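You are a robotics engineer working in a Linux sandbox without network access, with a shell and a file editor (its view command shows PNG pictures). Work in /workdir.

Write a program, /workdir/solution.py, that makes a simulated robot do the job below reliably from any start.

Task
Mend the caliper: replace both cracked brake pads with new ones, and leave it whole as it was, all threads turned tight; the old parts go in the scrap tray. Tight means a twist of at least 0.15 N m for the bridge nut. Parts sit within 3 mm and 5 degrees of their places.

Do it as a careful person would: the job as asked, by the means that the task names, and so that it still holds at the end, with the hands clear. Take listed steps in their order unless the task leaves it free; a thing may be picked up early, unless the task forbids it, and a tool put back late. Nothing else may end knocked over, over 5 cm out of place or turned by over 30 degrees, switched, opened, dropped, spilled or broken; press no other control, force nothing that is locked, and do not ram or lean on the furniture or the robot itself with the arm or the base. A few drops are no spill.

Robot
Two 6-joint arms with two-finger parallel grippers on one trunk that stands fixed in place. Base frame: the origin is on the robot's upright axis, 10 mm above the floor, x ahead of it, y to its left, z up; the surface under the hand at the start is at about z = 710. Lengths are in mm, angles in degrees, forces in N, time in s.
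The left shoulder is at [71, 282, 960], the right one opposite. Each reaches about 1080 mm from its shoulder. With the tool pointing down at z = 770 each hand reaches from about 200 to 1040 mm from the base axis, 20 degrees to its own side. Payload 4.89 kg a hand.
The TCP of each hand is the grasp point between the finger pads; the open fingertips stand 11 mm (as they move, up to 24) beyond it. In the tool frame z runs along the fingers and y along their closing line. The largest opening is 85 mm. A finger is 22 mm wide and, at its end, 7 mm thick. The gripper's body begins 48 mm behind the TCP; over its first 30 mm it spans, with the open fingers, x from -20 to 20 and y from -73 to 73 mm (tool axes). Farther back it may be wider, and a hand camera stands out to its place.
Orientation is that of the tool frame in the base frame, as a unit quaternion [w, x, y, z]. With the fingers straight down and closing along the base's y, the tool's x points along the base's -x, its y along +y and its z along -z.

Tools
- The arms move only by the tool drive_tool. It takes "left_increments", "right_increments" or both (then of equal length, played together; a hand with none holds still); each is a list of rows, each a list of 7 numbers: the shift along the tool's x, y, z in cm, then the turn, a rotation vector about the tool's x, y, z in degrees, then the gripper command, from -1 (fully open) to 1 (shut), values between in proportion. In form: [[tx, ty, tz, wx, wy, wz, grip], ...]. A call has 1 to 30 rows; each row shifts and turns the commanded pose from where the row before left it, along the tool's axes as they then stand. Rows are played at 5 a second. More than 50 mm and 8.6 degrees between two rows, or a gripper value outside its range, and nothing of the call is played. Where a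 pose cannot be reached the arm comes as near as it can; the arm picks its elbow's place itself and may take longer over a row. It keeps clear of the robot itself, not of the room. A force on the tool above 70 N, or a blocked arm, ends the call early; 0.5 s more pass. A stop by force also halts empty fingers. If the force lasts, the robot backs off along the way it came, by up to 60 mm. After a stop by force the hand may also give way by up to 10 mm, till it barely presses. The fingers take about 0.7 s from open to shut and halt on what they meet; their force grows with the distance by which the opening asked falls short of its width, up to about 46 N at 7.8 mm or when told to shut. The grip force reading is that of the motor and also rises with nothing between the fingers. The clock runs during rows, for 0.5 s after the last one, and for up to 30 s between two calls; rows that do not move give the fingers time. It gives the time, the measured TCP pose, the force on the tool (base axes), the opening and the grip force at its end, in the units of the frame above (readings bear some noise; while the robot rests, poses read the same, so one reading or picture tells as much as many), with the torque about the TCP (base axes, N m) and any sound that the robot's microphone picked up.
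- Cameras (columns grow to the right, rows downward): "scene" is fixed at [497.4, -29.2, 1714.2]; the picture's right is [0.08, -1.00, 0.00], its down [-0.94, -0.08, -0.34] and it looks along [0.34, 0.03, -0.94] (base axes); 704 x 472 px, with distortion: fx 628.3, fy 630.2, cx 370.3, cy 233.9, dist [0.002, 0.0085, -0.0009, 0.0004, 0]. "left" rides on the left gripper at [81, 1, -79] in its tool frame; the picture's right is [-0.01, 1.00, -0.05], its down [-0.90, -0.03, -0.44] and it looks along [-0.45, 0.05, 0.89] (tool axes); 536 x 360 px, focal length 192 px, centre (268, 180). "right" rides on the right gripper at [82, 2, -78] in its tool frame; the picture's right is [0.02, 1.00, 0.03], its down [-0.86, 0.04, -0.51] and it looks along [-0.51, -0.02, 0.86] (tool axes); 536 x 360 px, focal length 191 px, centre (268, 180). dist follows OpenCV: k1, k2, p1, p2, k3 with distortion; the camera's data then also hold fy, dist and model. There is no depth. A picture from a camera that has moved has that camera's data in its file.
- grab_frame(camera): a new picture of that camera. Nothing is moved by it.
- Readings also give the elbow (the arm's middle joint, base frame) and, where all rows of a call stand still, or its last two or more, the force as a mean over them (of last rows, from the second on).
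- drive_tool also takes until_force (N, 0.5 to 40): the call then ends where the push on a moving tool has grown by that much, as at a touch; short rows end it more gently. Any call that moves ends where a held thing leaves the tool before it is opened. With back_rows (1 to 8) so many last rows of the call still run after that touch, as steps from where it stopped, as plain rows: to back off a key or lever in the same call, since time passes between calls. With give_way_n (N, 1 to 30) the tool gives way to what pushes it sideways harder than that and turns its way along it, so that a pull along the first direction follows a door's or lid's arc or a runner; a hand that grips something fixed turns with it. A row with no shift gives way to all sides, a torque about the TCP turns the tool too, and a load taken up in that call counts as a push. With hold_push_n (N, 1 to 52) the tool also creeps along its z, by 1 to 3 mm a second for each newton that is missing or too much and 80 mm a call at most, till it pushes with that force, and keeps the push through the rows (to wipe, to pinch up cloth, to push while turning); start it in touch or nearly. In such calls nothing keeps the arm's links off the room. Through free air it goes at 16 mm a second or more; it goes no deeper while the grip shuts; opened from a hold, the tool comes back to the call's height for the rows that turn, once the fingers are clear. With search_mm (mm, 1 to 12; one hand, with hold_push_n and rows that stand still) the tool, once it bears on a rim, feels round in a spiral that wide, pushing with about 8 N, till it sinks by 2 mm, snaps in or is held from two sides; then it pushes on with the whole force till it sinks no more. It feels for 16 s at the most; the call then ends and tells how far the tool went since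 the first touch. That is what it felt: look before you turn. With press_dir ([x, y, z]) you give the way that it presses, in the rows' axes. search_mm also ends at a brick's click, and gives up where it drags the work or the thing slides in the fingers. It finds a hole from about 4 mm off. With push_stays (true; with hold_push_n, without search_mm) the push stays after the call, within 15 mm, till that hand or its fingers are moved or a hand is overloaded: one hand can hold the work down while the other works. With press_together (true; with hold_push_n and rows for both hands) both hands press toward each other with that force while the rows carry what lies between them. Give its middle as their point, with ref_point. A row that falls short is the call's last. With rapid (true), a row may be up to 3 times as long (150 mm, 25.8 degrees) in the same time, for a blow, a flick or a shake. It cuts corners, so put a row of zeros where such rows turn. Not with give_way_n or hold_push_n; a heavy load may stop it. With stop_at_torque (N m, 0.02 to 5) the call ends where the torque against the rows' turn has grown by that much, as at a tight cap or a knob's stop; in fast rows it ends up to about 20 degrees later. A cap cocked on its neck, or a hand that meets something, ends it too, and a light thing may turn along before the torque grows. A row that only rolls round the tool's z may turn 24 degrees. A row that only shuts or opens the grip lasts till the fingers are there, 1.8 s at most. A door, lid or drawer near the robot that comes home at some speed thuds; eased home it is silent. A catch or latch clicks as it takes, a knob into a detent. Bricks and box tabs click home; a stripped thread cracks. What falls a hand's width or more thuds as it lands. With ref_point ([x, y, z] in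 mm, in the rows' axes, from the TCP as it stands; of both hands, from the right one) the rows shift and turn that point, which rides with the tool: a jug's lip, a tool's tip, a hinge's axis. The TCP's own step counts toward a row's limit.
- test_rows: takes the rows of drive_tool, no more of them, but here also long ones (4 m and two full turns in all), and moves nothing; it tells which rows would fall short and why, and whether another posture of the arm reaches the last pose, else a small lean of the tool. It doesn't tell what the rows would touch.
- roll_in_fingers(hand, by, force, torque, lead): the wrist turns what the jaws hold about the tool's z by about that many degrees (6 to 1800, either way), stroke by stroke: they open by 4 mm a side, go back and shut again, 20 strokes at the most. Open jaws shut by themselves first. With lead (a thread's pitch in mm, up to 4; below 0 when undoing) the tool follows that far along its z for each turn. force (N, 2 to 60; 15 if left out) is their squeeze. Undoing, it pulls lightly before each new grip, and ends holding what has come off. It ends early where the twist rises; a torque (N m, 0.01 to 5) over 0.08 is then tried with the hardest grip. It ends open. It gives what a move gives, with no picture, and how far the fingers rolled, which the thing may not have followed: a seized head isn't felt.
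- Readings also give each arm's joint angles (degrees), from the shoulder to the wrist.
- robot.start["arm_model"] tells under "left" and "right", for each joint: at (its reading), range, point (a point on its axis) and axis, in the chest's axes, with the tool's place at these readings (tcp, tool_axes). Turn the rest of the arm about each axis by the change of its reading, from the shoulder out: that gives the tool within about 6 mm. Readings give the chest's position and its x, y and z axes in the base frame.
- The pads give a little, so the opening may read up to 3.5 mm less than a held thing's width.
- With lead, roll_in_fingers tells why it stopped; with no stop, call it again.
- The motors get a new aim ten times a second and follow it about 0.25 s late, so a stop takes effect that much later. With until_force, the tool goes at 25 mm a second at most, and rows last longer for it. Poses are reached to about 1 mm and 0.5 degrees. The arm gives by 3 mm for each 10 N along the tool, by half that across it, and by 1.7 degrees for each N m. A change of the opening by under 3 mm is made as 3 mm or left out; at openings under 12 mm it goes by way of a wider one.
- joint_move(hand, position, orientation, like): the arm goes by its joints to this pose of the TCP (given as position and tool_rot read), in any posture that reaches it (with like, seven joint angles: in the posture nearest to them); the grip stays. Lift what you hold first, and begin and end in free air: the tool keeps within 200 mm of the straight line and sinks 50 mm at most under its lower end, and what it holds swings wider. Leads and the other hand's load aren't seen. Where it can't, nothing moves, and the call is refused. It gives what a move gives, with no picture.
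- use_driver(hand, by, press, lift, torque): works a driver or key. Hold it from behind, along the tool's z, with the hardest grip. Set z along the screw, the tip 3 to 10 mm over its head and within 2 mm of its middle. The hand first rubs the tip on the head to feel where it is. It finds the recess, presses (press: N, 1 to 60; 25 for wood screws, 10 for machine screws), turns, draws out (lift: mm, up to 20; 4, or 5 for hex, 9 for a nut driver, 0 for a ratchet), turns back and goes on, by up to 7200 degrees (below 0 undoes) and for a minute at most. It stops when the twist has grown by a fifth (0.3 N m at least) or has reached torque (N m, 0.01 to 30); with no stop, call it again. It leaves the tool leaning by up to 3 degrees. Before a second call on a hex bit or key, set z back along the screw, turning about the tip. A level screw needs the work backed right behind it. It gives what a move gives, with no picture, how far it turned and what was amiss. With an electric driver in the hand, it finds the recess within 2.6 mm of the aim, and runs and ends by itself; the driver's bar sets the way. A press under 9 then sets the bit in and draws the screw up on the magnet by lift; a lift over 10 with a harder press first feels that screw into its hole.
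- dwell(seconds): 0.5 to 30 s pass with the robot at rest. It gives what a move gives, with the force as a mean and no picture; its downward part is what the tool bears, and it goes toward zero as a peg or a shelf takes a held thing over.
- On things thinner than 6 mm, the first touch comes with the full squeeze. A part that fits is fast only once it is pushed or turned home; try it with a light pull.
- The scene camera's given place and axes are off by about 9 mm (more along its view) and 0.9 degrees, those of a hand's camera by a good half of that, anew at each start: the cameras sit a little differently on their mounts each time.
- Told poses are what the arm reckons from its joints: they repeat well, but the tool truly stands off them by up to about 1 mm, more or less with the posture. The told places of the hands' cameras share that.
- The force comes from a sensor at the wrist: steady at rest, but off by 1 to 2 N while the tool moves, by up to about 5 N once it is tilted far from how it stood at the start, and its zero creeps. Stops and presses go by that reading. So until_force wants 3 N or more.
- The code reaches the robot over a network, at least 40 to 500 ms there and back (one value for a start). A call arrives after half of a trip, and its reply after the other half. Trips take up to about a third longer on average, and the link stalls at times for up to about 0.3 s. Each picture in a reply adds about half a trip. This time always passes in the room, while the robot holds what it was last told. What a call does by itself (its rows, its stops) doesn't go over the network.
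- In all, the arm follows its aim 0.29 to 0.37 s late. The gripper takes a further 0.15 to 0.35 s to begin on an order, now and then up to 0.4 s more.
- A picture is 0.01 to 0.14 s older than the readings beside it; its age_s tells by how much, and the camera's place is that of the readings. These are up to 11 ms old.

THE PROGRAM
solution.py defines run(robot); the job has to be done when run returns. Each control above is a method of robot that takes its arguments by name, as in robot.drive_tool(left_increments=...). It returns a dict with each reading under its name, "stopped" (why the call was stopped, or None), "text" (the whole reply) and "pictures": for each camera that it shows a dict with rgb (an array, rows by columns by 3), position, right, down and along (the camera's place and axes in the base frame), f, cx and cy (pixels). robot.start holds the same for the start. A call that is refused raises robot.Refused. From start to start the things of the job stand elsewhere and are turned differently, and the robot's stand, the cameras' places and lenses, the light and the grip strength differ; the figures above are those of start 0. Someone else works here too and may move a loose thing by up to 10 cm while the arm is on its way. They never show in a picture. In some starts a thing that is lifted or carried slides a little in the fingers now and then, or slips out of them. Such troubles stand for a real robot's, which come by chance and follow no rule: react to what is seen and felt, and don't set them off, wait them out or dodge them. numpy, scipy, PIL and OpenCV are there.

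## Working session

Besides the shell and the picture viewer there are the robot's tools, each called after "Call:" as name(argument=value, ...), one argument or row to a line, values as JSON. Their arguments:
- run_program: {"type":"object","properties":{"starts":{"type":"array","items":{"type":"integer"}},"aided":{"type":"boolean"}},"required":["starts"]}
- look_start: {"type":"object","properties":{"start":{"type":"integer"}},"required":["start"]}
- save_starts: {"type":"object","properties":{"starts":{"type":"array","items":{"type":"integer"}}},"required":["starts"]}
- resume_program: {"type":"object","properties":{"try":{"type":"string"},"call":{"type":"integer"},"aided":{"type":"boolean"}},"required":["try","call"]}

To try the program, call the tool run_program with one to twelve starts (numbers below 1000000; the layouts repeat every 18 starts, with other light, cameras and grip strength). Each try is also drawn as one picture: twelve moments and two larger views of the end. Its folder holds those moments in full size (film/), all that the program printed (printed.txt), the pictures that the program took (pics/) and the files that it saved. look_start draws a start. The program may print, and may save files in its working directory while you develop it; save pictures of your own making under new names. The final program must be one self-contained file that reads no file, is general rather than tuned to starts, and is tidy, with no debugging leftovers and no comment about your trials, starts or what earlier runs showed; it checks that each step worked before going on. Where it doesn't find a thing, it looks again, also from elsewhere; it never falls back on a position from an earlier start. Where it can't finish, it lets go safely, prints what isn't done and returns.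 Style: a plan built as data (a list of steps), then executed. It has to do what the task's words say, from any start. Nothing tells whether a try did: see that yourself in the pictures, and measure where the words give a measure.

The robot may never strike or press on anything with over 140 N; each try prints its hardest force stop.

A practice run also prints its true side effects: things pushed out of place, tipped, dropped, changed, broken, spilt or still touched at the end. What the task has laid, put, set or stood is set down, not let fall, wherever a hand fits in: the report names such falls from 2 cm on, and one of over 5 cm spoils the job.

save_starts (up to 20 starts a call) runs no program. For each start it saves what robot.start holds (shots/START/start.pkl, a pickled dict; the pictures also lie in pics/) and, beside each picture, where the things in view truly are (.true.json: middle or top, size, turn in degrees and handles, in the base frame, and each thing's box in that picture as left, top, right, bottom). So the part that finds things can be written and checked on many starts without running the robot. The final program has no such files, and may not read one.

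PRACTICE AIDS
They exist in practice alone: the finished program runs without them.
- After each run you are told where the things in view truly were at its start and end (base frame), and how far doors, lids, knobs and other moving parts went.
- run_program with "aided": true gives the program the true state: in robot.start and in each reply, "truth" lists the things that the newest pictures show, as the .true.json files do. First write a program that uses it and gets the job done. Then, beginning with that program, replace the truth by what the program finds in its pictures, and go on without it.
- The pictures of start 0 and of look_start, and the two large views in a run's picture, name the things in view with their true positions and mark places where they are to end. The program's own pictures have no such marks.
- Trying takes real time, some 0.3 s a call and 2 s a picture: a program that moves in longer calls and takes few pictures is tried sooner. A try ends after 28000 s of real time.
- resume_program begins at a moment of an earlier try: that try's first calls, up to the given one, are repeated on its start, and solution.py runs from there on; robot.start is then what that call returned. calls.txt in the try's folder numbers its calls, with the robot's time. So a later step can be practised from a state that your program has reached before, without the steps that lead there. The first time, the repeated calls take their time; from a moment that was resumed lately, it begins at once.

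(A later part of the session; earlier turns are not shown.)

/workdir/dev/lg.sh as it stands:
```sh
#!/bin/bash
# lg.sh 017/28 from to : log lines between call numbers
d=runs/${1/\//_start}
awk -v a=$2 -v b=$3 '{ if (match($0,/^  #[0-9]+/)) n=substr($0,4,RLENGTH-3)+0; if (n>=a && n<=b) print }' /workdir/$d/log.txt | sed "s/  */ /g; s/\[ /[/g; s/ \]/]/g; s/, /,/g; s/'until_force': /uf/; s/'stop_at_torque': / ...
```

Call:
run_program(
  starts=[1,4,7,8,10,11],
  aided=true,
)

```text
start 1: the program ran to its end; ended at 977 s after 377 calls; force stops 0; side effects: none; picture: runs/029_start1/film.png
truly, at the start (base frame, mm): new brake pad middle [751.0, 340.0, 768.0], turned 69.0 degrees; new brake pad middle [789.0, 439.0, 768.0], turned 69.0 degrees; pad spring middle [818.0, 73.0, 800.0], turned -88.0 degrees; caliper bridge middle [818.0, 73.0, 809.0], turned -88.0 degrees; bridge nut middle [815.0, 137.0, 812.0], turned -88.0 degrees; bridge nut middle [820.0, 8.0, 812.0], turned -88.0 degrees; cracked brake pad middle [837.0, 73.0, 780.0], turned -88.0 degrees; cracked brake pad middle [798.0, 72.0, 780.0], turned 92.0 degrees; scrap tray top [783.0, -253.0, 731.0], turned -97.0 degrees; pad rack middle [770.0, 391.0, 739.0], turned -111.0 degrees; scrap tray middle [783.0, -253.0, 744.0], turned -97.0 degrees; brake caliper middle [818.0, 73.0, 774.0], turned -88.0 degrees
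truly, at the end (base frame, mm): new brake pad middle [751.0, 340.0, 768.0], turned 69.0 degrees; new brake pad middle [789.0, 439.0, 768.0], turned 69.0 degrees; pad spring middle [880.0, 260.0, 733.0], turned 2.0 degrees; caliper bridge middle [680.0, 79.0, 741.0], turned -88.0 degrees; bridge nut middle [840.0, 326.0, 734.0], turned -15.0 degrees; bridge nut middle [858.0, -101.0, 734.0], turned -167.0 degrees; cracked brake pad middle [837.0, 73.0, 780.0], turned -88.0 degrees; cracked brake pad middle [800.0, 73.0, 797.0], turned 95.0 degrees; scrap tray top [783.0, -253.0, 731.0], turned -97.0 degrees; pad rack middle [770.0, 391.0, 739.0], turned -111.0 degrees
1#92 DROP left nut 7/23
2#180 DROP right nut 16/27
2#209 the right arm was stopped: None
2#219 the right nut is out of reach
2#245 the right nut does not go down into its place
2#253 the right nut does not go down into its place
5#314 DROP near old pad 4/23
5#323 the near old pad is out of reach
5#333 the near old pad is out of reach
5#343 the near old pad is out of reach
5#353 the near old pad is out of reach
5#363 the near old pad is out of reach
5#373 the near old pad is out of reach
5#377 Not done: scrap the near crack

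start 4: the program ran to its end; ended at 1470 s after 540 calls; force stops 0; side effects: none; picture: runs/029_start4/film.png
truly, at the start (base frame, mm): new brake pad middle [772.0, 291.0, 761.0], turned -114.0 degrees; new brake pad middle [815.0, 386.0, 761.0], turned -114.0 degrees; pad spring middle [767.0, 74.0, 792.0], turned -76.0 degrees; caliper bridge middle [767.0, 74.0, 800.0], turned -76.0 degrees; bridge nut middle [751.0, 136.0, 804.0], turned -76.0 degrees; bridge nut middle [782.0, 12.0, 804.0], turned -76.0 degrees; cracked brake pad middle [785.0, 79.0, 772.0], turned -76.0 degrees; cracked brake pad middle [748.0, 70.0, 772.0], turned 104.0 degrees; scrap tray top [720.0, -258.0, 724.0], turned -88.0 degrees; scrap tray middle [720.0, -258.0, 738.0], turned -88.0 degrees; pad rack middle [793.0, 339.0, 732.0], turned -114.0 degrees; brake caliper middle [767.0, 74.0, 766.0], turned -76.0 degrees; socket wrench middle [899.0, 65.0, 780.0], turned -113.0 degrees
truly, at the end (base frame, mm): new brake pad middle [784.0, 78.0, 772.0], turned -76.0 degrees; new brake pad middle [748.0, 70.0, 772.0], turned 104.0 degrees; pad spring middle [766.0, 74.0, 791.0], turned -76.0 degrees; caliper bridge middle [766.0, 74.0, 800.0], turned -76.0 degrees; bridge nut middle [751.0, 136.0, 804.0], turned 57.0 degrees; bridge nut middle [784.0, -50.0, 726.0], turned 114.0 degrees; cracked brake pad middle [725.0, -311.0, 732.0], turned 180.0 degrees; cracked brake pad middle [719.0, -202.0, 732.0], turned 2.0 degrees; scrap tray top [720.0, -258.0, 724.0], turned -88.0 degrees
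2#133 the right nut is stuck
2#181 DROP right nut 20/27
3#206 DROP bridge 11/16
9#336 DROP spring 1/20
13#453 DROP right nut 5/12
13#462 the right nut is out of reach
13#480 the fingers meet something beside the right nut
13#499 the fingers meet something beside the right nut
13#516 the fingers meet something beside the right nut
13#526 the right nut is out of reach
13#536 the right nut is out of reach
13#540 Not done: put on the right nut

start 7: the program ran to its end; ended at 691 s after 281 calls; force stops 0; side effects: none; picture: runs/029_start7/film.png
truly, at the start (base frame, mm): new brake pad middle [680.0, 312.0, 768.0], turned 100.0 degrees; new brake pad middle [662.0, 419.0, 768.0], turned 100.0 degrees; pad spring middle [831.0, 147.0, 800.0], turned -90.0 degrees; caliper bridge middle [831.0, 147.0, 809.0], turned -90.0 degrees; bridge nut middle [831.0, 213.0, 812.0], turned -90.0 degrees; bridge nut middle [831.0, 81.0, 812.0], turned -90.0 degrees; cracked brake pad middle [851.0, 147.0, 779.0], turned -90.0 degrees; cracked brake pad middle [812.0, 147.0, 779.0], turned 90.0 degrees; scrap tray top [763.0, -173.0, 730.0], turned -92.0 degrees; pad rack middle [670.0, 367.0, 738.0], turned -80.0 degrees; scrap tray middle [763.0, -173.0, 743.0], turned -92.0 degrees
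truly, at the end (base frame, mm): new brake pad middle [680.0, 312.0, 768.0], turned 100.0 degrees; new brake pad middle [662.0, 419.0, 768.0], turned 100.0 degrees; pad spring middle [748.0, 210.0, 776.0], turned -43.0 degrees; caliper bridge middle [679.0, 121.0, 740.0], turned -98.0 degrees; bridge nut middle [801.0, 321.0, 731.0], turned -30.0 degrees; bridge nut middle [782.0, -19.0, 731.0], turned -30.0 degrees; cracked brake pad middle [851.0, 147.0, 779.0], turned -90.0 degrees; cracked brake pad middle [811.0, 147.0, 779.0], turned 90.0 degrees; scrap tray top [763.0, -173.0, 730.0], turned -92.0 degrees; pad rack middle [670.0, 367.0, 738.0], turned -80.0 degrees
3#174 DROP bridge 3/17
4#218 DROP spring 7/27
4#227 the spring is out of reach
4#237 the spring is out of reach
4#247 the spring is out of reach
4#257 the spring is out of reach
4#267 the spring is out of reach
4#277 the spring is out of reach
4#281 Not done: take off the spring;

start 8: the program ran to its end; ended at 757 s after 259 calls; force stops 0; side effects: none; picture: runs/029_start8/film.png
truly, at the start (base frame, mm): new brake pad middle [600.0, 275.0, 756.0], turned -81.0 degrees; new brake pad middle [583.0, 384.0, 756.0], turned -81.0 degrees; pad spring middle [689.0, 38.0, 789.0], turned -111.0 degrees; caliper bridge middle [689.0, 38.0, 798.0], turned -111.0 degrees; bridge nut middle [712.0, 101.0, 802.0], turned -111.0 degrees; bridge nut middle [665.0, -25.0, 802.0], turned -111.0 degrees; cracked brake pad middle [707.0, 31.0, 768.0], turned -111.0 degrees; cracked brake pad middle [670.0, 45.0, 768.0], turned 69.0 degrees; scrap tray top [638.0, -267.0, 718.0], turned -75.0 degrees; pad rack middle [592.0, 330.0, 726.0], turned -81.0 degrees; scrap tray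 middle [638.0, -267.0, 731.0], turned -75.0 degrees; brake caliper middle [689.0, 38.0, 762.0], turned -111.0 degrees; socket wrench middle [839.0, -43.0, 777.0], turned -72.0 degrees; wrench stand middle [839.0, -43.0, 726.0], turned -72.0 degrees
truly, at the end (base frame, mm): new brake pad middle [600.0, 275.0, 756.0], turned -81.0 degrees; new brake pad middle [583.0, 384.0, 756.0], turned -81.0 degrees; pad spring middle [689.0, 38.0, 789.0], turned -111.0 degrees; caliper bridge middle [689.0, 38.0, 798.0], turned -111.0 degrees; bridge nut middle [704.0, 180.0, 719.0], turned 5.0 degrees; bridge nut middle [591.0, -138.0, 720.0], turned -61.0 degrees; cracked brake pad middle [707.0, 31.0, 768.0], turned -111.0 degrees; cracked brake pad middle [670.0, 45.0, 768.0], turned 69.0 degrees; scrap tray top [638.0, -267.0, 718.0], turned -75.0 degrees; pad rack middle [592.0, 330.0, 726.0], turned -81.0 degrees; scrap tray middle [638.0, -267.0, 731.0], turned -75.0 degrees
1#96 DROP left nut 16/25
2#161 DROP right nut 12/24
2#194 the right nut is out of reach
2#214 the right nut is out of reach
2#224 the right nut is out of reach
2#234 the right nut is out of reach
2#244 the right nut is out of reach
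2#254 the right nut is out of reach
2#259 Not done: take off the right n

start 10: the program ran to its end; ended at 993 s after 405 calls; force stops 0; side effects: none; picture: runs/029_start10/film.png
truly, at the start (base frame, mm): new brake pad middle [707.0, 383.0, 767.0], turned -54.0 degrees; new brake pad middle [644.0, 469.0, 767.0], turned -54.0 degrees; pad spring middle [784.0, 177.0, 798.0], turned -97.0 degrees; caliper bridge middle [784.0, 177.0, 807.0], turned -97.0 degrees; bridge nut middle [791.0, 241.0, 810.0], turned -97.0 degrees; bridge nut middle [776.0, 113.0, 810.0], turned -97.0 degrees; cracked brake pad middle [803.0, 175.0, 778.0], turned -97.0 degrees; cracked brake pad middle [764.0, 180.0, 778.0], turned 83.0 degrees; scrap tray top [799.0, -186.0, 730.0], turned -95.0 degrees; pad rack middle [676.0, 426.0, 737.0], turned -54.0 degrees; socket wrench middle [826.0, -5.0, 787.0], turned -66.0 degrees; scrap tray middle [799.0, -186.0, 744.0], turned -95.0 degrees
truly, at the end (base frame, mm): new brake pad middle [748.0, 312.0, 737.0], turned 179.0 degrees; new brake pad middle [640.0, 476.0, 767.0], turned -53.0 degrees; pad spring middle [739.0, 500.0, 731.0], turned 124.0 degrees; caliper bridge middle [660.0, 180.0, 739.0], turned -96.0 degrees; bridge nut middle [660.0, 300.0, 731.0], turned 23.0 degrees; bridge nut middle [700.0, 20.0, 731.0], turned 23.0 degrees; cracked brake pad middle [802.0, -273.0, 738.0], turned 175.0 degrees; cracked brake pad middle [805.0, -161.0, 738.0], turned -5.0 degrees; scrap tray top [804.0, -221.0, 730.0], turned -94.0 degrees; pad rack middle [671.0, 433.0, 737.0], turned -54.0 degrees
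4#213 DROP spring 23/27
4#222 the spring is out of reach
5#258 DROP near old pad 13/32
5#277 the left arm was stopped: None
7#342 DROP far new pad 10/20
7#351 the far new pad is out of reach
7#361 the far new pad is out of reach
7#371 the far new pad is out of reach
7#381 the far new pad is out of reach
7#391 the far new pad is out of reach
7#401 the far new pad is out of reach
7#405 Not done: fit the far new pad;

start 11: the program ran to its end; ended at 1722 s after 656 calls; force stops 0; side effects: none; picture: runs/029_start11/film.png
truly, at the start (base frame, mm): new brake pad middle [841.0, 312.0, 766.0], turned -33.0 degrees; new brake pad middle [753.0, 370.0, 766.0], turned -33.0 degrees; pad spring middle [801.0, 23.0, 797.0], turned -79.0 degrees; caliper bridge middle [801.0, 23.0, 806.0], turned -79.0 degrees; bridge nut middle [788.0, 86.0, 809.0], turned -79.0 degrees; bridge nut middle [814.0, -39.0, 809.0], turned -79.0 degrees; cracked brake pad middle [820.0, 27.0, 777.0], turned -79.0 degrees; cracked brake pad middle [782.0, 20.0, 777.0], turned 101.0 degrees; scrap tray top [757.0, -306.0, 729.0], turned -104.0 degrees; scrap tray middle [757.0, -306.0, 743.0], turned -104.0 degrees; pad rack middle [797.0, 341.0, 737.0], turned -33.0 degrees; socket wrench middle [893.0, -168.0, 786.0], turned -53.0 degrees; brake caliper middle [801.0, 23.0, 772.0], turned -79.0 degrees; wrench stand middle [893.0, -168.0, 737.0], turned -53.0 degrees
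truly, at the end (base frame, mm): new brake pad middle [820.0, 27.0, 777.0], turned -79.0 degrees; new brake pad middle [782.0, 20.0, 777.0], turned 101.0 degrees; pad spring middle [800.0, 22.0, 797.0], turned -79.0 degrees; caliper bridge middle [801.0, 24.0, 806.0], turned -79.0 degrees; bridge nut middle [741.0, 180.0, 731.0], turned 42.0 degrees; bridge nut middle [788.0, 86.0, 809.0], turned -37.0 degrees; cracked brake pad middle [745.0, -351.0, 737.0], turned 168.0 degrees; cracked brake pad middle [768.0, -251.0, 737.0], turned -14.0 degrees; scrap tray top [757.0, -306.0, 729.0], turned -104.0 degrees
3#179 DROP bridge 2/16
4#225 DROP spring 2/22
9#348 the spring is out of reach
9#367 DROP spring 0/8
10#402 DROP bridge 13/16
11#486 DROP left nut 0/13
13#578 the right nut is out of reach
13#588 the right nut is out of reach
13#605 the fingers meet something beside the right nut
13#622 the fingers meet something beside the right nut
13#631 the right nut is out of reach
13#641 the right nut is out of reach
13#651 the right nut is out of reach
13#656 Not done: put on the right nut
```

```bash
cd /workdir && cat > dev/ev.sh <<'EOF'
#!/bin/bash
# ev.sh 029/1 [from to]: events (troubles, hunts, grips, bad matches)
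dev/lg.sh $1 ${2:-0} ${3:-9999} 400 | grep -E "^>> (the|DROP|no )| hunt |^ grip|ok.*BAD" | sed -E 's/v\[[0-9,]*\] //; s/(\[[0-9.]+(,[0-9.]+){4})[0-9.,]*\]/\1]/; s/\] \[[-0-9. ]*\] err/] err/; s/ [0-9.]+s$//; s/ t[0-9]+\]/]/' | cut -c1-130
EOF
chmod +x dev/ev.sh; for a in "1 0 335" "4 0 527" "7 0 230" "8 0 225"; do echo "== $a"; dev/ev.sh 029/$a; done
```

```text
== 1 0 335
>> DROP left nut 7/23 [#92]
 m9 hunt left nut ok [0.13,0.3,0.34,0.79,0.74] err [0.1 0.4 -1.9] yaw 27.4 tilt 93.5/90
 grip left w10 c11 lean 10 effort 32 roll 87->90
 m16 hunt left nut ok [0.75,0.38,0.28,0.69,0.73] err [-0.1 0 -0.7] yaw 26.8 tilt 91.0/90
>> DROP right nut 16/27 [#180]
 m22 hunt right nut ok [0.03,0.31,0.32,0.71,0.72] err [-2.6 0.3 3.4] yaw 7.8 tilt 108.8/90 BAD
 grip right w12 c11 lean 27 effort 86 roll 71->0
 m27 hunt right nut ok [0.87,0.36,0.31,0.51,0.67] err [-2.4 0.1 2.9] yaw -6.0 tilt 77.1/90
 m31 hunt right nut ok [0.81,0.31,0.31,0.8,0.82] err [-2.3 -0.1 2.7] yaw 8.0 tilt 100.9/90
 grip right w12 c11 lean 49 effort 60 roll 79->30
>> the right arm was stopped: None [#209]
 m34 hunt right nut ok [0.8,0.34,0.32,0.62,0.63] err [-2.5 0.1 2.7] yaw 13.2 tilt 76.9/90
>> the right nut is out of reach [#219]
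 m36 hunt right nut ok [0.86,0.33,0.37,0.74,0.8] err [-2.5 0 2.6] yaw 12.1 tilt 77.2/90
 grip right w10 c11 lean 15 effort 80 roll 77->90
 m42 check_grasp right nut ok [0.68] err [0.6 0.5 5.2] yaw -2.9 tilt 90.4/73 BAD
>> the right nut does not go down into its place [#245]
 m44 check_grasp right nut ok [0.65] err [-0.5 0.7 4.5] yaw -3.0 tilt 90.0/73 BAD
>> the right nut does not go down into its place [#253]
 m46 check_grasp right nut ok [0.65] err [-0.1 0.5 5.4] yaw -3.0 tilt 90.0/73 BAD
 m48 hunt right nut ok [0.81,0.27,0.25,0.78,0.84] err [-2.2 -0.8 2] yaw -7.1 tilt 99.7/90
>> DROP near old pad 4/23 [#314]
 m66 hunt near old pad ok [0.16,0.35,0.32,0.72,0.27] err [1.5 2.3 -29.1] yaw -3.1 tilt 140.1/47 BAD
>> the near old pad is out of reach [#323]
 m68 hunt near old pad ok [0.61,0.15,0.22,0.32,0.38] err [4 1.8 -2.9] yaw -179.9 tilt 110.9/0 BAD
>> the near old pad is out of reach [#333]
== 4 0 527
>> the right nut is stuck [#133]
 m15 hunt right nut ok [0.96,0.93,0.93,0.95,0.94] err [0.1 0.1 -0.3] yaw 0.3 tilt 0.4/0
>> DROP right nut 20/27 [#181]
 m21 hunt right nut ok [0.18,0.37,0.23,0.94,0.91] err [0.5 -0.4 0.7] yaw 1.5 tilt 171.8/0
>> DROP bridge 11/16 [#206]
 m27 hunt bridge ok [0.18,0.38,0.25,0.97,0.98] err [0.3 -0.4 0.1] yaw -0.1 tilt 0.3/0
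>> DROP spring 1/20 [#336]
 m76 hunt spring ok [0.21,0.58,0.22,0.84,0.95] err [-0.3 -0.1 -0.2] yaw 0.1 tilt 0.8/0
 grip right w13 c0 lean 15 effort 51 roll 0->0
>> DROP right nut 5/12 [#453]
 m109 hunt right nut ok [0.11,0.36,0.3,0.79,0.79] err [-1.1 -0.4 -0.3] yaw 27.4 tilt 93.3/90
>> the right nut is out of reach [#462]
 m111 hunt right nut ok [0.74,0.26,0.26,0.76,0.77] err [-0.1 -0.9 1] yaw 27.8 tilt 78.7/90
 grip right w10 c11 lean 13 effort 33 roll 79->90
>> the fingers meet something beside the right nut [#480]
 m116 hunt right nut ok [0.77,0.37,0.4,0.67,0.7] err [0.2 0.2 0.5] yaw 27.8 tilt 87.5/90
 grip left w14 c11 lean 8 effort 74 roll 88->38
>> the fingers meet something beside the right nut [#499]
 m121 hunt right nut ok [0.79,0.28,0.23,0.74,0.75] err [-0.6 0 0.7] yaw -29.8 tilt 79.1/90
 grip left w10 c11 lean 13 effort 39 roll 79->90
>> the fingers meet something beside the right nut [#516]
 m126 hunt right nut ok [0.68,0.29,0.26,0.77,0.82] err [-1 -0.9 -0.6] yaw 23.4 tilt 90.3/90
>> the right nut is out of reach [#526]
== 7 0 230
>> DROP bridge 3/17 [#174]
 m22 hunt bridge ok [0.21,0.35,0.28,0.8,0.61] err [-0.5 -0.5 -1.5] yaw -0.0 tilt 92.3/90
 grip left w28 c7 lean 2 effort 13 roll 92->38
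 m30 hunt bridge ok [0.19,0.54,0.26,0.92,0.75] err [0 -0.8 -0.9] yaw 0.2 tilt 0.4/0
>> DROP spring 7/27 [#218]
 m36 hunt spring ok [0.14,0.3,0.3,0.28,0.35] err [69.7 -60.1 -1.9] yaw -47.1 tilt 78.3/35 BAD
>> the spring is out of reach [#227]
== 8 0 225
>> DROP left nut 16/25 [#96]
 m9 hunt left nut ok [0.11,0.39,0.26,0.96,0.96] err [0.2 0.4 -0.2] yaw 2.1 tilt 179.4/0
>> DROP right nut 12/24 [#161]
 m15 hunt right nut ok [0.21,0.34,0.32,0.74,0.7] err [1.1 0.4 0.6] yaw -18.2 tilt 94.7/90
 grip right w11 c11 lean 10 effort 48 roll 85->90
 m20 hunt right nut ok [0.77,0.35,0.29,0.61,0.68] err [0.9 0.3 -0] yaw -29.9 tilt 88.6/90
 grip left w15 c11 lean 6 effort 17 roll 89->38
 m25 hunt right nut ok [0.79,0.42,0.26,0.75,0.73] err [84.5 -82.5 -4.6] yaw 2.9 tilt 114.6/90 BAD
>> the right nut is out of reach [#194]
 m27 hunt right nut ok [0.61,0.33,0.36,0.7,0.87] err [86.2 -100.1 -2.8] yaw 11.9 tilt 73.5/90 BAD
 grip right w15 c11 lean 11 effort 76 roll 74->30
 m30 right nut ok [0.59,0.68,0.77] err [85 -99.2 -3.1] yaw 18.2 tilt 73.5/90 BAD
 m33 hunt right nut ok [0.85,0.41,0.31,0.79,0.81] err [85.2 -98.9 -5.1] yaw 18.9 tilt 74.0/90 BAD
>> the right nut is out of reach [#214]
 m35 hunt right nut ok [0.89,0.34,0.38,0.73,0.8] err [85.2 -98.6 -6] yaw 20.5 tilt 74.8/90 BAD
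>> the right nut is out of reach [#224]
```

```bash
cd /workdir && wc src/*.py && cat src/10_geom.py src/20_shapes.py src/30_vision.py
```

```text
  184   661  5951 src/10_geom.py
   84   645  4568 src/20_shapes.py
  335  1985 17785 src/30_vision.py
  156   798  7187 src/40_hand.py
  301  2062 17170 src/50_bench.py
  574  3194 28446 src/60_job.py
   54   232  2030 src/70_plan.py
 1688  9577 83137 total
import copy
import functools
import itertools
from dataclasses import dataclass, replace

import cv2
import numpy as np
from scipy import ndimage
from scipy.spatial import ConvexHull
from scipy.spatial.transform import Rotation

# --------------------------------------------------------------------------------------
# Geometry. Poses are 4x4 matrices, lengths are in mm and angles in degrees.
# --------------------------------------------------------------------------------------

UP = np.array([0.0, 0.0, 1.0])
SIGNS = (-1, 1)


def frame(shift=(0, 0, 0), turn=(0, 0, 0)):
    pose = np.eye(4)
    pose[:3, :3] = cv2.Rodrigues(np.radians(np.asarray(turn, float)))[0]
    pose[:3, 3] = shift
    return pose


def upright(x, y, z, yaw):
    return frame((x, y, z), (0, 0, yaw))


def raised(pose, height):
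    return frame(height * UP) @ pose


def inverse(pose):
    return np.linalg.inv(pose)


def apply(pose, points):
    return np.asarray(points, float) @ pose[:3, :3].T + pose[:3, 3]


def twist(pose):
    """Shift and rotation vector of a pose: the reverse of frame()."""
    return np.r_[pose[:3, 3], Rotation.from_matrix(pose[:3, :3]).as_rotvec(degrees=True)]


def between(a, b):
    """Twist that leads from pose a to pose b, in the axes of a."""
    return twist(inverse(a) @ b)


def nudged(pose, step):
    return pose @ frame(step[:3], step[3:6])


def length(vector):
    return np.linalg.norm(vector, axis=-1)


def symmetries(period):
    return [upright(0, 0, 0, yaw) for yaw in range(0, 360, period)]


def yaw_of(pose):
    return np.degrees(np.arctan2(pose[1, 0], pose[0, 0]))


def tilt_of(pose):
    return np.degrees(np.arccos(np.clip(pose[2, 2], -1, 1)))


def wrapped(angle, period=360):
    return (angle + period / 2) % period - period / 2


def box(xs, ys, zs):
    return list(itertools.product(xs, ys, zs))


def slab(half_profile, *ys):
    """Corners of an x-z profile, mirrored in x, at each of the given y."""
    return [(s * x, y, z) for x, z in half_profile for s in SIGNS for y in ys]


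def ring(x, y, z, radius, sides=12):
    angles = np.arange(sides) * 2 * np.pi / sides
    return [(x + radius * np.cos(a), y + radius * np.sin(a), z) for a in angles]


def post(x, y, radius, low, high, sides=12):
    return ring(x, y, low, radius, sides) + ring(x, y, high, radius, sides)


def loop(corners):
    return list(zip(corners, corners[1:] + corners[:1]))


def rectangle(x, y, z):
    return [(x, y, z), (-x, y, z), (-x, -y, z), (x, -y, z)]


class Shape:
    """A union of convex solids, each given as (material, corners).

    Pictures are matched against the outline of the `solids`, where two materials meet, and
    against the `lines`. The `screens` only hide what lies behind them.
    """

    def __init__(self, solids=(), lines=(), screens=()):
        self.materials, self.corners, planes, edges = [], [], [], list(lines)
        for number, (material, corners) in enumerate([*solids, *screens]):
            hull = ConvexHull(corners)
            self.materials.append(material)
            self.corners.append(hull.points[hull.vertices])
            planes.append(np.unique(hull.equations.round(6), axis=0))
            if number < len(solids):
                for face, side in np.ndindex(hull.neighbors.shape):
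                    other = hull.neighbors[face, side]
                    if face < other and hull.equations[face, :3] @ hull.equations[other, :3] < 0.9999:
                        edges.append(hull.points[np.delete(hull.simplices[face], side)])
        self.planes = np.vstack(planes)
        self.first_plane = np.cumsum([0] + [len(p) for p in planes[:-1]])
        self.edges = np.array(edges, float).reshape(-1, 2, 3)
        self.line_count = len(lines)
        self.points = np.vstack(self.corners)
        self.middle = (self.points.min(0) + self.points.max(0)) / 2
        self.wire = np.vstack([self.points] + [np.linspace(a, b, int(length(b - a) / 5))
                                               for a, b in self.edges])

    def cast(self, origin, rays):
        """Where each ray enters each solid, in ray lengths; inf where it misses."""
        slope = rays @ self.planes[:, :3].T + 1e-12
        cross = -(self.planes[:, :3] @ origin + self.planes[:, 3]) / slope
        enter = np.maximum.reduceat(np.where(slope < 0, cross, 0), self.first_plane, axis=1)
        leave = np.minimum.reduceat(np.where(slope > 0, cross, np.inf), self.first_plane, axis=1)
        return np.where(enter < leave, enter, np.inf)

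    def distance(self, points):
        """A lower bound of each point's distance from the shape; negative inside."""
        heights = points @ self.planes[:, :3].T + self.planes[:, 3]
        return np.maximum.reduceat(heights, self.first_plane, axis=1).min(1)


class Body:
    """A shape at a pose, scaled by `size` (one factor, or one for each axis)."""

    def __init__(self, shape, pose, size=1.0):
        self.shape, self.pose, self.size = shape, pose, np.ones(3) * size

    def at(self, pose):
        return Body(self.shape, pose, self.size)

    def world(self, points):
        return apply(self.pose, np.asarray(points, float) * self.size)

    def local(self, points):
        return apply(inverse(self.pose), points) / self.size

    def spun(self, yaw):
        return self.at(frame(self.middle, (0, 0, yaw)) @ frame(-self.middle) @ self.pose)

    def levelled(self):
        return self.at(upright(*self.middle, yaw_of(self.pose)) @ frame(-self.shape.middle * self.size))

    def distance(self, points):
        return self.shape.distance(self.local(points)) * self.size[0]

    def resting_on(self, height):
        return self.at(raised(self.pose, height - self.points[:, 2].min()))

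    @property
    def points(self):
        return self.world(self.shape.points)

    @property
    def wire(self):
        return self.world(self.shape.wire)

    @property
    def middle(self):
        return self.world(self.shape.middle)


# --------------------------------------------------------------------------------------
# Shapes at their nominal size: x runs along a thing and z up from its foot.
# --------------------------------------------------------------------------------------

STUD_X, STUD_TOP = 68.0, 98.0
PITCH, THREAD_LENGTH = 1.25, 6.6
TRAY_FLOOR, RACK_FLOOR = 4.0, 6.5


def caliper_shape(housing_only=False):
    solids = []
    screens = [("plate", box((-115, 115), (-84.7, 84.7), (0, 6.8))),
               ("housing", box((-48, 48), (-30, 30), (7, 69)))]
    for s in SIGNS:
        solids.append(("housing", slab([(88.3, 72.3), (96.3, 37), (88, 7)], s * 30)
                       + slab([(58, 63.8), (71.3, 45.5), (58, 20)], s * 57.9)))
        end = [(48, 69.5), (88.3, 69.5), (96.3, 37), (88, 7), (48, 7)]
        solids.append(("housing", [(s * x, y, z) for x, z in end for y in (-30.1, 30.1)]))
        piston = post(s * 24.1, 42.3, 19.5, 50, 69.7, 20)
        solids += [("housing", [(x, side * y, z) for x, z, y in piston]) for side in SIGNS]
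        screens += [("stud", post(s * STUD_X, 0, 3.9, 69, STUD_TOP, 8)),
                    ("fitting", post(62, s * 46, 7, 66, 86, 6)),
                    ("fitting", post(s * 78, -45, 16, 0, 30, 6))]
    lines = loop(rectangle(115, 84.7, 6.8)) + [box([s * 48], (-27, 27), [69.5]) for s in SIGNS]
    return Shape(solids, [] if housing_only else lines, screens)


def stud_holes(z, radius):
    return [edge for s in SIGNS for edge in loop(ring(s * STUD_X, 0, z, radius))]


def open_box(material, x, y, height, floor, inner_y, ribs):
    walls = [box((-x, x), (s * inner_y, s * y), (0, height)) for s in SIGNS]
    walls += [box(span, (-y, y), (0, height)) for span in ribs]
    return [(material, corners) for corners in walls + [box((-x, x), (-y, y), (0, floor))]]


CALIPER = caliper_shape()
HOUSING = caliper_shape(housing_only=True)
NUT = Shape([("nut", post(0, 0, 7.6, 0, 11, 6))],
            [edge for z in (0, 11) for edge in loop(ring(0, 0, z, 7.6, 6)) + loop(ring(0, 0, z, 4.25))])
BRIDGE = Shape([("bridge", box((-82, 82), (-10.8, 10.8), (0, 12.4))),
                ("bridge", slab([(50, 12.4), (34, 28.4)], -7.1, 7.1))],
               stud_holes(0, 4.85) + stud_holes(12.4, 4.85) + loop(rectangle(34, 7.1, 28.4)))
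SPRING = Shape([("spring", box((-80, 80), (-10.8, 10.8), (0.3, 1.5))),
                ("spring", box((-42, 42), (-20.8, 20.8), (0, 1)))]
               + [("spring", box((-42, 42), (s * 19.8, s * 20.8), (0, 12.5))) for s in SIGNS],
               stud_holes(0.3, 5.1) + stud_holes(1.5, 5.1))
PAD = Shape([("backplate", slab([(42, 0), (45, 3), (45, 49), (42, 52)], -2.6, 2.6)),
             ("backplate", slab([(12.3, 52), (12.3, 71), (8.8, 74.5)], -2.6, 2.6)),
             ("lining", box((-40.2, 40.2), (-14.2, -2.6), (2, 50.3)))])
RACK = Shape(open_box("wood", 115, 22, 24.3, RACK_FLOOR, 10, [(-115, -103), (-9, 9), (103, 115)]))
TRAY = Shape(open_box("tray", 97, 74, 35, TRAY_FLOOR, 71.5, [(-97, -94.5), (94.5, 97)]),
             loop(rectangle(97, 74, 35)))
OPEN_FINGERS = Shape([("gripper", box((-9.1, 9.1), (s * 42.1, s * 50.1), [9.9])
                       + box((-14, 14), (s * 43.2, s * 47.4), [-26])) for s in SIGNS], (),
                     [("gripper", box((-9, 9), (s * 45, s * 60), (-40, -6))) for s in SIGNS]
                     + [("gripper", box((-20, 20), (-70, 70), (-40, -24)))])

WRIST = Shape([("arm", [(x, y, z) for x, z, y in post(0, 0, 55, -55, 55) + post(-100, 0, 55, -55, 55)]),
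               ("arm", [(x, y, z) for x, z, y in post(-100, 0, 55, 55, 190)])])


def tip_reach(opening):
    """How far the fingertips stand beyond the TCP; they swing on a parallel linkage."""
    return np.sqrt(57 ** 2 - (opening / 2 - 6) ** 2) - 32.8


@functools.lru_cache(maxsize=None)
def gripper_shape(opening, with_camera=False):
    """The gripper in tool axes."""
    gap, tip = opening / 2, tip_reach(opening)
    pieces = [box((-38, 38), (-40, 40), (-90, -62)) + box((-22, 22), (-30, 30), [-47])]
    for s in SIGNS:
        pieces.append(box((-11.5, 11.5), (s * (gap - 0.3), s * (gap + 8)), [tip])
                      + box((-12, 12), (s * (gap - 0.3), s * (gap + 15)), [tip - 40]))
        pieces.append(box((-15, 15), (s * gap, s * (gap + 27)), [tip - 36])
                      + box((-21, 21), (s * 5, s * (48 + opening / 3)), [-75]))
    if with_camera:
        pieces += [box((30, 110), (-24, 24), (-120, -62)), box((-20, 20), (-68, 68), (-90, -52)),
                   post(0, 0, 60, -290, -140)]
    return Shape([("gripper", corners) for corners in pieces])


# --------------------------------------------------------------------------------------
# Matching shapes against pictures
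# --------------------------------------------------------------------------------------


def camera_pose(picture):
    pose = frame(picture["position"])
    axes = np.column_stack([picture["right"], picture["down"], picture["along"]])
    pose[:3, :3] = Rotation.from_matrix(axes).as_matrix()
    return pose


def chroma(rgb):
    logs = np.log(np.maximum(rgb, 0) + 8)
    return logs - logs.mean(-1, keepdims=True)


def filled_hull(pixels, shape):
    mask = np.zeros(shape, np.uint8)
    cv2.fillConvexPoly(mask, cv2.convexHull(np.clip(pixels, -1e4, 1e4).round().astype(np.int32)), 1)
    return mask > 0


def level_grid(centre, half_spans, cell):
    """Points of a level grid around `centre`; the first index runs along x."""
    axes = [np.arange(-half, half + 1, cell) for half in half_spans]
    x, y = np.meshgrid(*axes, indexing="ij")
    return np.dstack([x, y, 0 * x]) + np.asarray(centre, float)


class View:
    """A hand camera's picture with its pose and the gripper that stands in its way."""

    def __init__(self, picture, pose, screens, palette):
        self.focal = picture["f"]
        self.centre = np.array([picture["cx"], picture["cy"]], float) - 0.5
        self.rgb = cv2.GaussianBlur(np.asarray(picture["rgb"], np.float32), (0, 0), 0.6)
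        self.drawing = self.rgb  # the image in which edges are sought
        self.outer_edges_only = False
        self.pose, self.screens, self.palette = pose, screens, palette

    def is_red(self, rgb):
        return rgb[..., 0] > np.maximum(1.7 * rgb[..., 1], 1.5 * rgb[..., 2]) + 6

    def is_blue(self, rgb):
        return (rgb[..., 2] > np.maximum(1.5 * rgb[..., 0], 1.2 * rgb[..., 1])) & self.is_thing(rgb)

    def is_tan(self, rgb):
        return ((chroma(rgb) - self.palette[0]) @ (1, 0, -1) > 0.1) & ~self.is_red(rgb)

    def is_thing(self, rgb):
        """Whether a colour differs from that of the bench top."""
        grey, top = self.palette
        return length(chroma(rgb) - top - 0.15 * (top - grey)) > 0.55 * length(top - grey)

    def is_dull(self, rgb):
        return self.is_thing(rgb) & ~self.is_red(rgb)

    def is_plain(self, rgb):
        return self.is_thing(rgb) & ~self.is_blue(rgb)

    def project(self, points, pose=None):
        seen = apply(inverse(self.pose if pose is None else pose), points)
        return seen[..., :2] / np.maximum(seen[..., 2:], 1e-3) * self.focal + self.centre

    def rays(self, pixels):
        flat = (pixels - self.centre) / self.focal
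        return np.concatenate([flat, np.ones_like(flat[..., :1])], -1) @ self.pose[:3, :3].T

    def contains(self, pixels, margin=3):
        return ((pixels > margin) & (pixels < np.array(self.rgb.shape[1::-1]) - 1 - margin)).all(-1)

    def colours(self, pixels, image=None):
        """Colours at a two-dimensional array of pixel positions."""
        return cv2.remap(self.rgb if image is None else image, np.clip(pixels, -1e4, 1e4).astype(np.float32),
                         None, cv2.INTER_CUBIC, borderMode=cv2.BORDER_REPLICATE)

    def hits(self, pixels, bodies):
        """Depth and material of what the model shows at each pixel."""
        eye, rays = self.pose[:3, 3], self.rays(pixels)
        depths, names = [np.full((len(pixels), 1), 1e6)], ["background"]
        for body in [*bodies, *self.screens]:
            depths.append(body.shape.cast(body.local(eye), rays @ body.pose[:3, :3] / body.size))
            names += body.shape.materials
        depths = np.hstack(depths)
        return depths.min(1), np.array(names)[depths.argmin(1)]

    def colours_of(self, material, body, others=()):
        """Colours in the body's part of the picture where the model shows that material."""
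        corners = np.clip(self.project(body.points), 0, self.rgb.shape[1::-1])
        pixels = np.array(list(itertools.product(*np.linspace(corners.min(0), corners.max(0), 24).T)))
        shown = self.contains(pixels) & (self.hits(pixels, [body, *others])[1] == material)
        return self.colours(pixels[None])[0][shown]

    def silhouette(self, mask):
        """This view with no edges but those of the mask."""
        view = copy.copy(self)
        view.drawing = cv2.GaussianBlur(np.dstack([mask * np.float32(60)] * 3), (0, 0), 0.8)
        return view

    def against_bench(self):
        """This view with no edges but those between things and the bench top."""
        view = self.silhouette(self.is_thing(self.rgb))
        view.outer_edges_only = True
        return view

    def red_patch(self, body):
        """This view with nothing in it but the red patch at the body's place."""
        red = ndimage.binary_fill_holes(ndimage.binary_closing(self.is_red(self.rgb), iterations=2))
        patches = ndimage.label(red)[0]
        covered = patches[filled_hull(self.project(body.points), red.shape)]
        return self.silhouette(patches == np.bincount(covered, minlength=2)[1:].argmax() + 1)

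    def outline(self, body, others=(), spacing=2.0):
        """Points on the body's visible edges (in its own axes), their normals in the picture, and their edges."""
        edges = body.shape.edges
        ends = self.project(body.world(edges))
        along = ends[:, 1] - ends[:, 0]
        counts = np.clip(np.round(length(along) / spacing + 0.2), 0, 60).astype(int)
        edge = np.repeat(np.arange(len(edges)), counts)
        share = (np.arange(len(edge)) - (np.cumsum(counts) - counts)[edge] + 0.5) / counts[edge]
        points = edges[edge, 0] + share[:, None] * (edges[edge, 1] - edges[edge, 0])
        normals = along[edge, ::-1] * (1, -1) / length(along[edge])[:, None]
        pixels = self.project(body.world(points))
        depth = apply(inverse(self.pose), body.world(points))[:, 2]
        (near, first), (far, second) = [self.hits(pixels + s * 0.03 * normals, [body, *others])
                                        for s in SIGNS]
        keep = self.contains(pixels) & (np.maximum(near, far) > depth - 0.4)
        keep &= (first != second) | (edge < body.shape.line_count)
        if self.outer_edges_only:
            keep &= (first == "background") | (second == "background")
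        return points[keep], normals[keep], edges[edge[keep]]

    def contrast(self, pixels, normals, reach):
        """Colour change across each edge point, at half-pixel offsets along its normal."""
        offsets = np.arange(-np.ceil(2 * reach) - 2, np.ceil(2 * reach) + 3) / 2
        across = pixels[:, None] + offsets[:, None] * normals[:, None]
        along = (normals[:, ::-1] * (-1, 1))[:, None]
        profile = np.mean([self.colours(across + k * along, self.drawing) for k in (-1, 0, 1)], 0)
        return offsets[1:-1], length(profile[:, 2:] - profile[:, :-2])

    def edges_near(self, pixels, normals, reach):
        """Offset and strength of the picture's edge next to each point."""
        offsets, change = self.contrast(pixels, normals, reach)
        before, at, after = change[:, :-2], change[:, 1:-1], change[:, 2:]
        peaks = np.where((at >= before) & (at > after), at, 0)
        best = np.arange(len(at)), (peaks * np.exp(-(offsets[1:-1] / reach) ** 2)).argmax(1)
        bend = np.maximum(2 * at[best] - before[best] - after[best], 1e-6)
        fraction = np.clip((after[best] - before[best]) / bend / 4, -0.25, 0.25)
        return offsets[1:-1][best[1]] + fraction, peaks[best]


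class Fit:
    """Moves a body until its edges lie on those of the views.

    `freedom` gives the expected error of the body's shift and turn (in its own axes, or those
    of `pivot`) and of its size (as a whole, then along x and y). With `mount`, the views' common
    camera error is found too. `score` is the share of the outline that the pictures bear out.
    """

    READING_NOISE = (0.15,) * 3 + (0.03,) * 3
    EDGE_NOISE = 1.0
    FAINT_EDGE = 7.0
    NEAR = (4, 3, 2, 1.5, 1.5)
    ROUGH = (12, 9, 7, 5, 4)
    FAR = ROUGH + NEAR[1:]

    def __init__(self, body, views, freedom, others=(), reaches=NEAR, mount=(0,) * 6, pivot=None):
        self.start, self.views = body, views
        self.pivot = body.pose if pivot is None else pivot
        self.arm = inverse(self.pivot) @ body.pose
        noise = self.READING_NOISE if len(views) > 1 else (0,) * 6
        self.spread = np.r_[freedom, np.zeros(9 - len(freedom)), mount, np.tile(noise, len(views))]
        self.state = np.zeros(len(self.spread))
        for reach in reaches:
            self.step(others, reach)
        self.body = self.body_at(self.state)
        self.mount = frame(self.state[9:12], self.state[12:15])

    def body_at(self, state):
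        size = self.start.size * (1 + state[6] + np.r_[state[7:9], 0])
        return Body(self.start.shape, nudged(self.pivot, state) @ self.arm, size)

    def pixels(self, state, number, points):
        view = self.views[number]
        eye = nudged(view.pose, state[9:15] + state[15 + 6 * number:21 + 6 * number])
        return view.project(self.body_at(state).world(points), eye)

    def step(self, others, reach):
        free = np.flatnonzero(self.spread)
        system = np.diag(1 / np.maximum(self.spread, 1e-9) ** 2)
        pull = -system @ self.state
        matches = []
        for number, view in enumerate(self.views):
            points, normals, _ = view.outline(self.body_at(self.state), others)
            if not len(points):
                continue
            pixels = self.pixels(self.state, number, points)
            offset, strength = view.edges_near(pixels, normals, reach)
            weight = np.clip(strength / self.FAINT_EDGE - 0.5, 0, 2) / 2
            weight /= (1 + (offset / (0.5 * reach)) ** 2) ** 2 * self.EDGE_NOISE ** 2
            used = [k for k in free if k < 15 or (k - 15) // 6 == number]
            moves = [self.pixels(self.state + 1e-4 * np.eye(len(pull))[k], number, points) for k in used]
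            slopes = ((np.array(moves) - pixels) * normals).sum(-1) / 1e-4
            system[np.ix_(used, used)] += slopes * weight @ slopes.T
            pull[used] += slopes * weight @ offset
            matches += list((abs(offset) < 0.6 * reach) & (strength > self.FAINT_EDGE))
        self.state[free] += np.linalg.solve(system[np.ix_(free, free)], pull[free])
        self.score = np.sum(matches) / max(len(matches), 25)


class Swarm:
    """Finds a body that may lie any way up: many poses climb toward edges that no known thing explains."""

    DIRECTIONS, POINTS = 12, 48
    UNSEEN = 0.3  # what a hidden point counts for, where one on an edge counts 1

    def __init__(self, body, views, known, colour):
        self.views, self.random = views, np.random.default_rng(0)
        self.centred = body.at(frame(-body.shape.middle * body.size))
        self.distances = [self.edge_distances(view, known, colour) for view in views]
        self.depths = [self.depth_map(view, known) for view in views]
        self.sides, self.points, self.tangents = map(np.array, zip(*self.aspects()))

    def aspects(self):
        """The body's outline as seen from all sides."""
        view = copy.copy(self.views[0])
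        view.screens = []
        for turn in Rotation.random(300, random_state=0).as_rotvec(degrees=True):
            view.pose = frame(turn=turn) @ frame(-200 * UP)
            points, _, edges = view.outline(self.centred, spacing=1)
            chosen = np.linspace(0, len(points) - 1, self.POINTS).astype(int)
            along = edges[chosen, 1] - edges[chosen, 0]
            yield -view.pose[:3, 2], self.centred.world(points[chosen]), along / length(along)[:, None]

    def direction(self, x, y):
        return np.round(np.arctan2(y, x) / np.pi * self.DIRECTIONS).astype(int) % self.DIRECTIONS

    def edge_distances(self, view, known, colour):
        """For each direction, how far each pixel is from an unexplained edge that runs that way."""
        slopes = np.array([cv2.Sobel(view.rgb, -1, *order) for order in ((1, 0), (0, 1))])
        x, y = np.take_along_axis(slopes, np.hypot(*slopes).argmax(-1)[None, ..., None], -1)[..., 0]
        edges = cv2.Canny(x.astype(np.int16), y.astype(np.int16), 24, 48, L2gradient=True)
        edges[~ndimage.binary_dilation(colour(view, view.rgb), iterations=2)] = 0
        layers = [edges * (abs(wrapped(self.direction(-y, x) - k, self.DIRECTIONS)) <= 1)
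                  for k in range(self.DIRECTIONS)]
        for body in known:
            points, normals, _ = view.outline(body, [other for other in known if other is not body])
            for pixel, k in zip(view.project(body.world(points)), self.direction(-normals[:, 1], normals[:, 0])):
                for near in (k - 1, k, k + 1):
                    cv2.circle(layers[near % self.DIRECTIONS], pixel.round().astype(int), 2, 0, -1)
        return np.array([cv2.distanceTransform(255 - layer, cv2.DIST_L2, 3) for layer in layers])

    def depth_map(self, view, known):
        """How far the known things are, at every fourth pixel."""
        rows, columns = np.mgrid[2:view.rgb.shape[0] + 2:4, 2:view.rgb.shape[1] + 2:4]
        return view.hits(np.column_stack([columns.ravel(), rows.ravel()]), known)[0].reshape(rows.shape)

    def likeness(self, places, turns, blur):
        """How well the pictures bear out each pose, give or take `blur` pixels."""
        total = 0
        for view, distances, depths in zip(self.views, self.distances, self.depths):
            eye, axes = view.pose[:3, 3], view.pose[:3, :3]
            side = (np.einsum("ni,nij->nj", eye - places, turns) @ self.sides.T).argmax(1)
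            to_camera = turns.transpose(0, 2, 1) @ axes
            points = self.points[side] @ to_camera + ((places - eye) @ axes)[:, None]
            tangents = self.tangents[side] @ to_camera
            flat = points[..., :2] / np.maximum(points[..., 2:], 1)
            direction = self.direction(*np.moveaxis(tangents[..., :2] - flat * tangents[..., 2:], -1, 0))
            pixels = flat * view.focal + view.centre
            seen = view.contains(pixels)
            column, row = np.moveaxis((pixels + 0.5).astype(int), -1, 0) * seen
            seen &= points[..., 2] < depths[row // 4, column // 4] + 8
            total += np.where(seen, np.exp(-distances[direction, row, column] / blur), self.UNSEEN).mean(1)
        return total

    def best(self, places, turns, count=12):
        """Lets the poses (places of the middle, rotation matrices) climb; returns the best distinct bodies."""
        agility = 3 / length(np.ptp(self.centred.points, axis=0) * (1 - np.eye(3)))
        scores = np.concatenate([self.likeness(places[k:k + 3000], turns[k:k + 3000], 5)
                                 for k in range(0, len(places), 3000)])
        for keep, blur in ((3000, 5), (1000, 3.5), (300, 2.5), (100, 1.5), (count, 1)):
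            order = np.argsort(-scores)
            niches = np.column_stack([places / 10, turns[:, 2] * 2]).round()[order]
            kept = order[np.sort(np.unique(niches, axis=0, return_index=True)[1])[:keep]]
            places, turns = places[kept], turns[kept]
            scores = self.likeness(places, turns, blur)
            for _ in range(int(100 / blur)):
                shift, turn = self.random.normal(0, 0.7 * blur, (2, *places.shape)) * self.random.integers(
                    0, 2, (2, *places.shape))
                trial = places + shift, turns @ Rotation.from_rotvec(agility * turn).as_matrix()
                new = self.likeness(*trial, blur)
                better = new > scores
                places[better], turns[better], scores[better] = trial[0][better], trial[1][better], new[better]
        turns = Rotation.from_matrix(turns).as_rotvec(degrees=True)
        return [self.centred.at(frame(places[k], turns[k]) @ self.centred.pose) for k in np.argsort(-scores)]


def coverage(views, colour, points):
    """For each point, how many of the views that see it show that colour there, and how many don't."""
    yes, no = np.zeros((2, *points.shape[:2]))
    for view in views:
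        pixels = view.project(points)
        hidden = np.zeros(view.rgb.shape[:2], bool)
        for screen in view.screens:
            for corners in screen.shape.corners:
                hidden |= filled_hull(view.project(screen.world(corners)), hidden.shape)
        seen = view.contains(pixels)
        seen[seen] = ~hidden[tuple(pixels[seen].round().astype(int).T[::-1])]
        shown = colour(view, view.colours(pixels))
        yes, no = yes + (seen & shown), no + (seen & ~shown)
    return yes, no


def footprint_matches(body, grid, filled, bare, count):
    """The body, shifted and turned to where its footprint is filled and its surroundings are bare."""
    cell = grid[1, 0, 0] - grid[0, 0, 0]
    outline = body.world(body.shape.edges.reshape(-1, 3)) - body.middle
    rim = int(4 + length(outline).max() / 8 / cell)
    half = int(length(outline).max() / cell) + rim + 1
    yaws, responses = range(0, 180, 6), []
    for yaw in yaws:
        inside = filled_hull(apply(upright(0, 0, 0, yaw), outline)[:, 1::-1] / cell + half, (2 * half + 1,) * 2)
        around = ndimage.binary_dilation(inside, iterations=rim) & ~inside
        responses.append(cv2.filter2D(np.float32(filled), -1, inside / inside.sum())
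                         - 1.5 * cv2.filter2D(1 - np.float32(bare), -1, around / around.sum()))
    best, matches = np.max(responses, 0), []
    while len(matches) < count and best.max() > 0.25:
        peak = np.unravel_index(best.argmax(), best.shape)
        yaw = yaws[np.argmax([response[peak] for response in responses])]
        matches.append(body.at(upright(*grid[peak][:2], 0, yaw) @ frame(-body.middle * (1, 1, 0)) @ body.pose))
        best[length(grid - grid[peak]) < 0.6 * half * cell] = 0
    return matches
```

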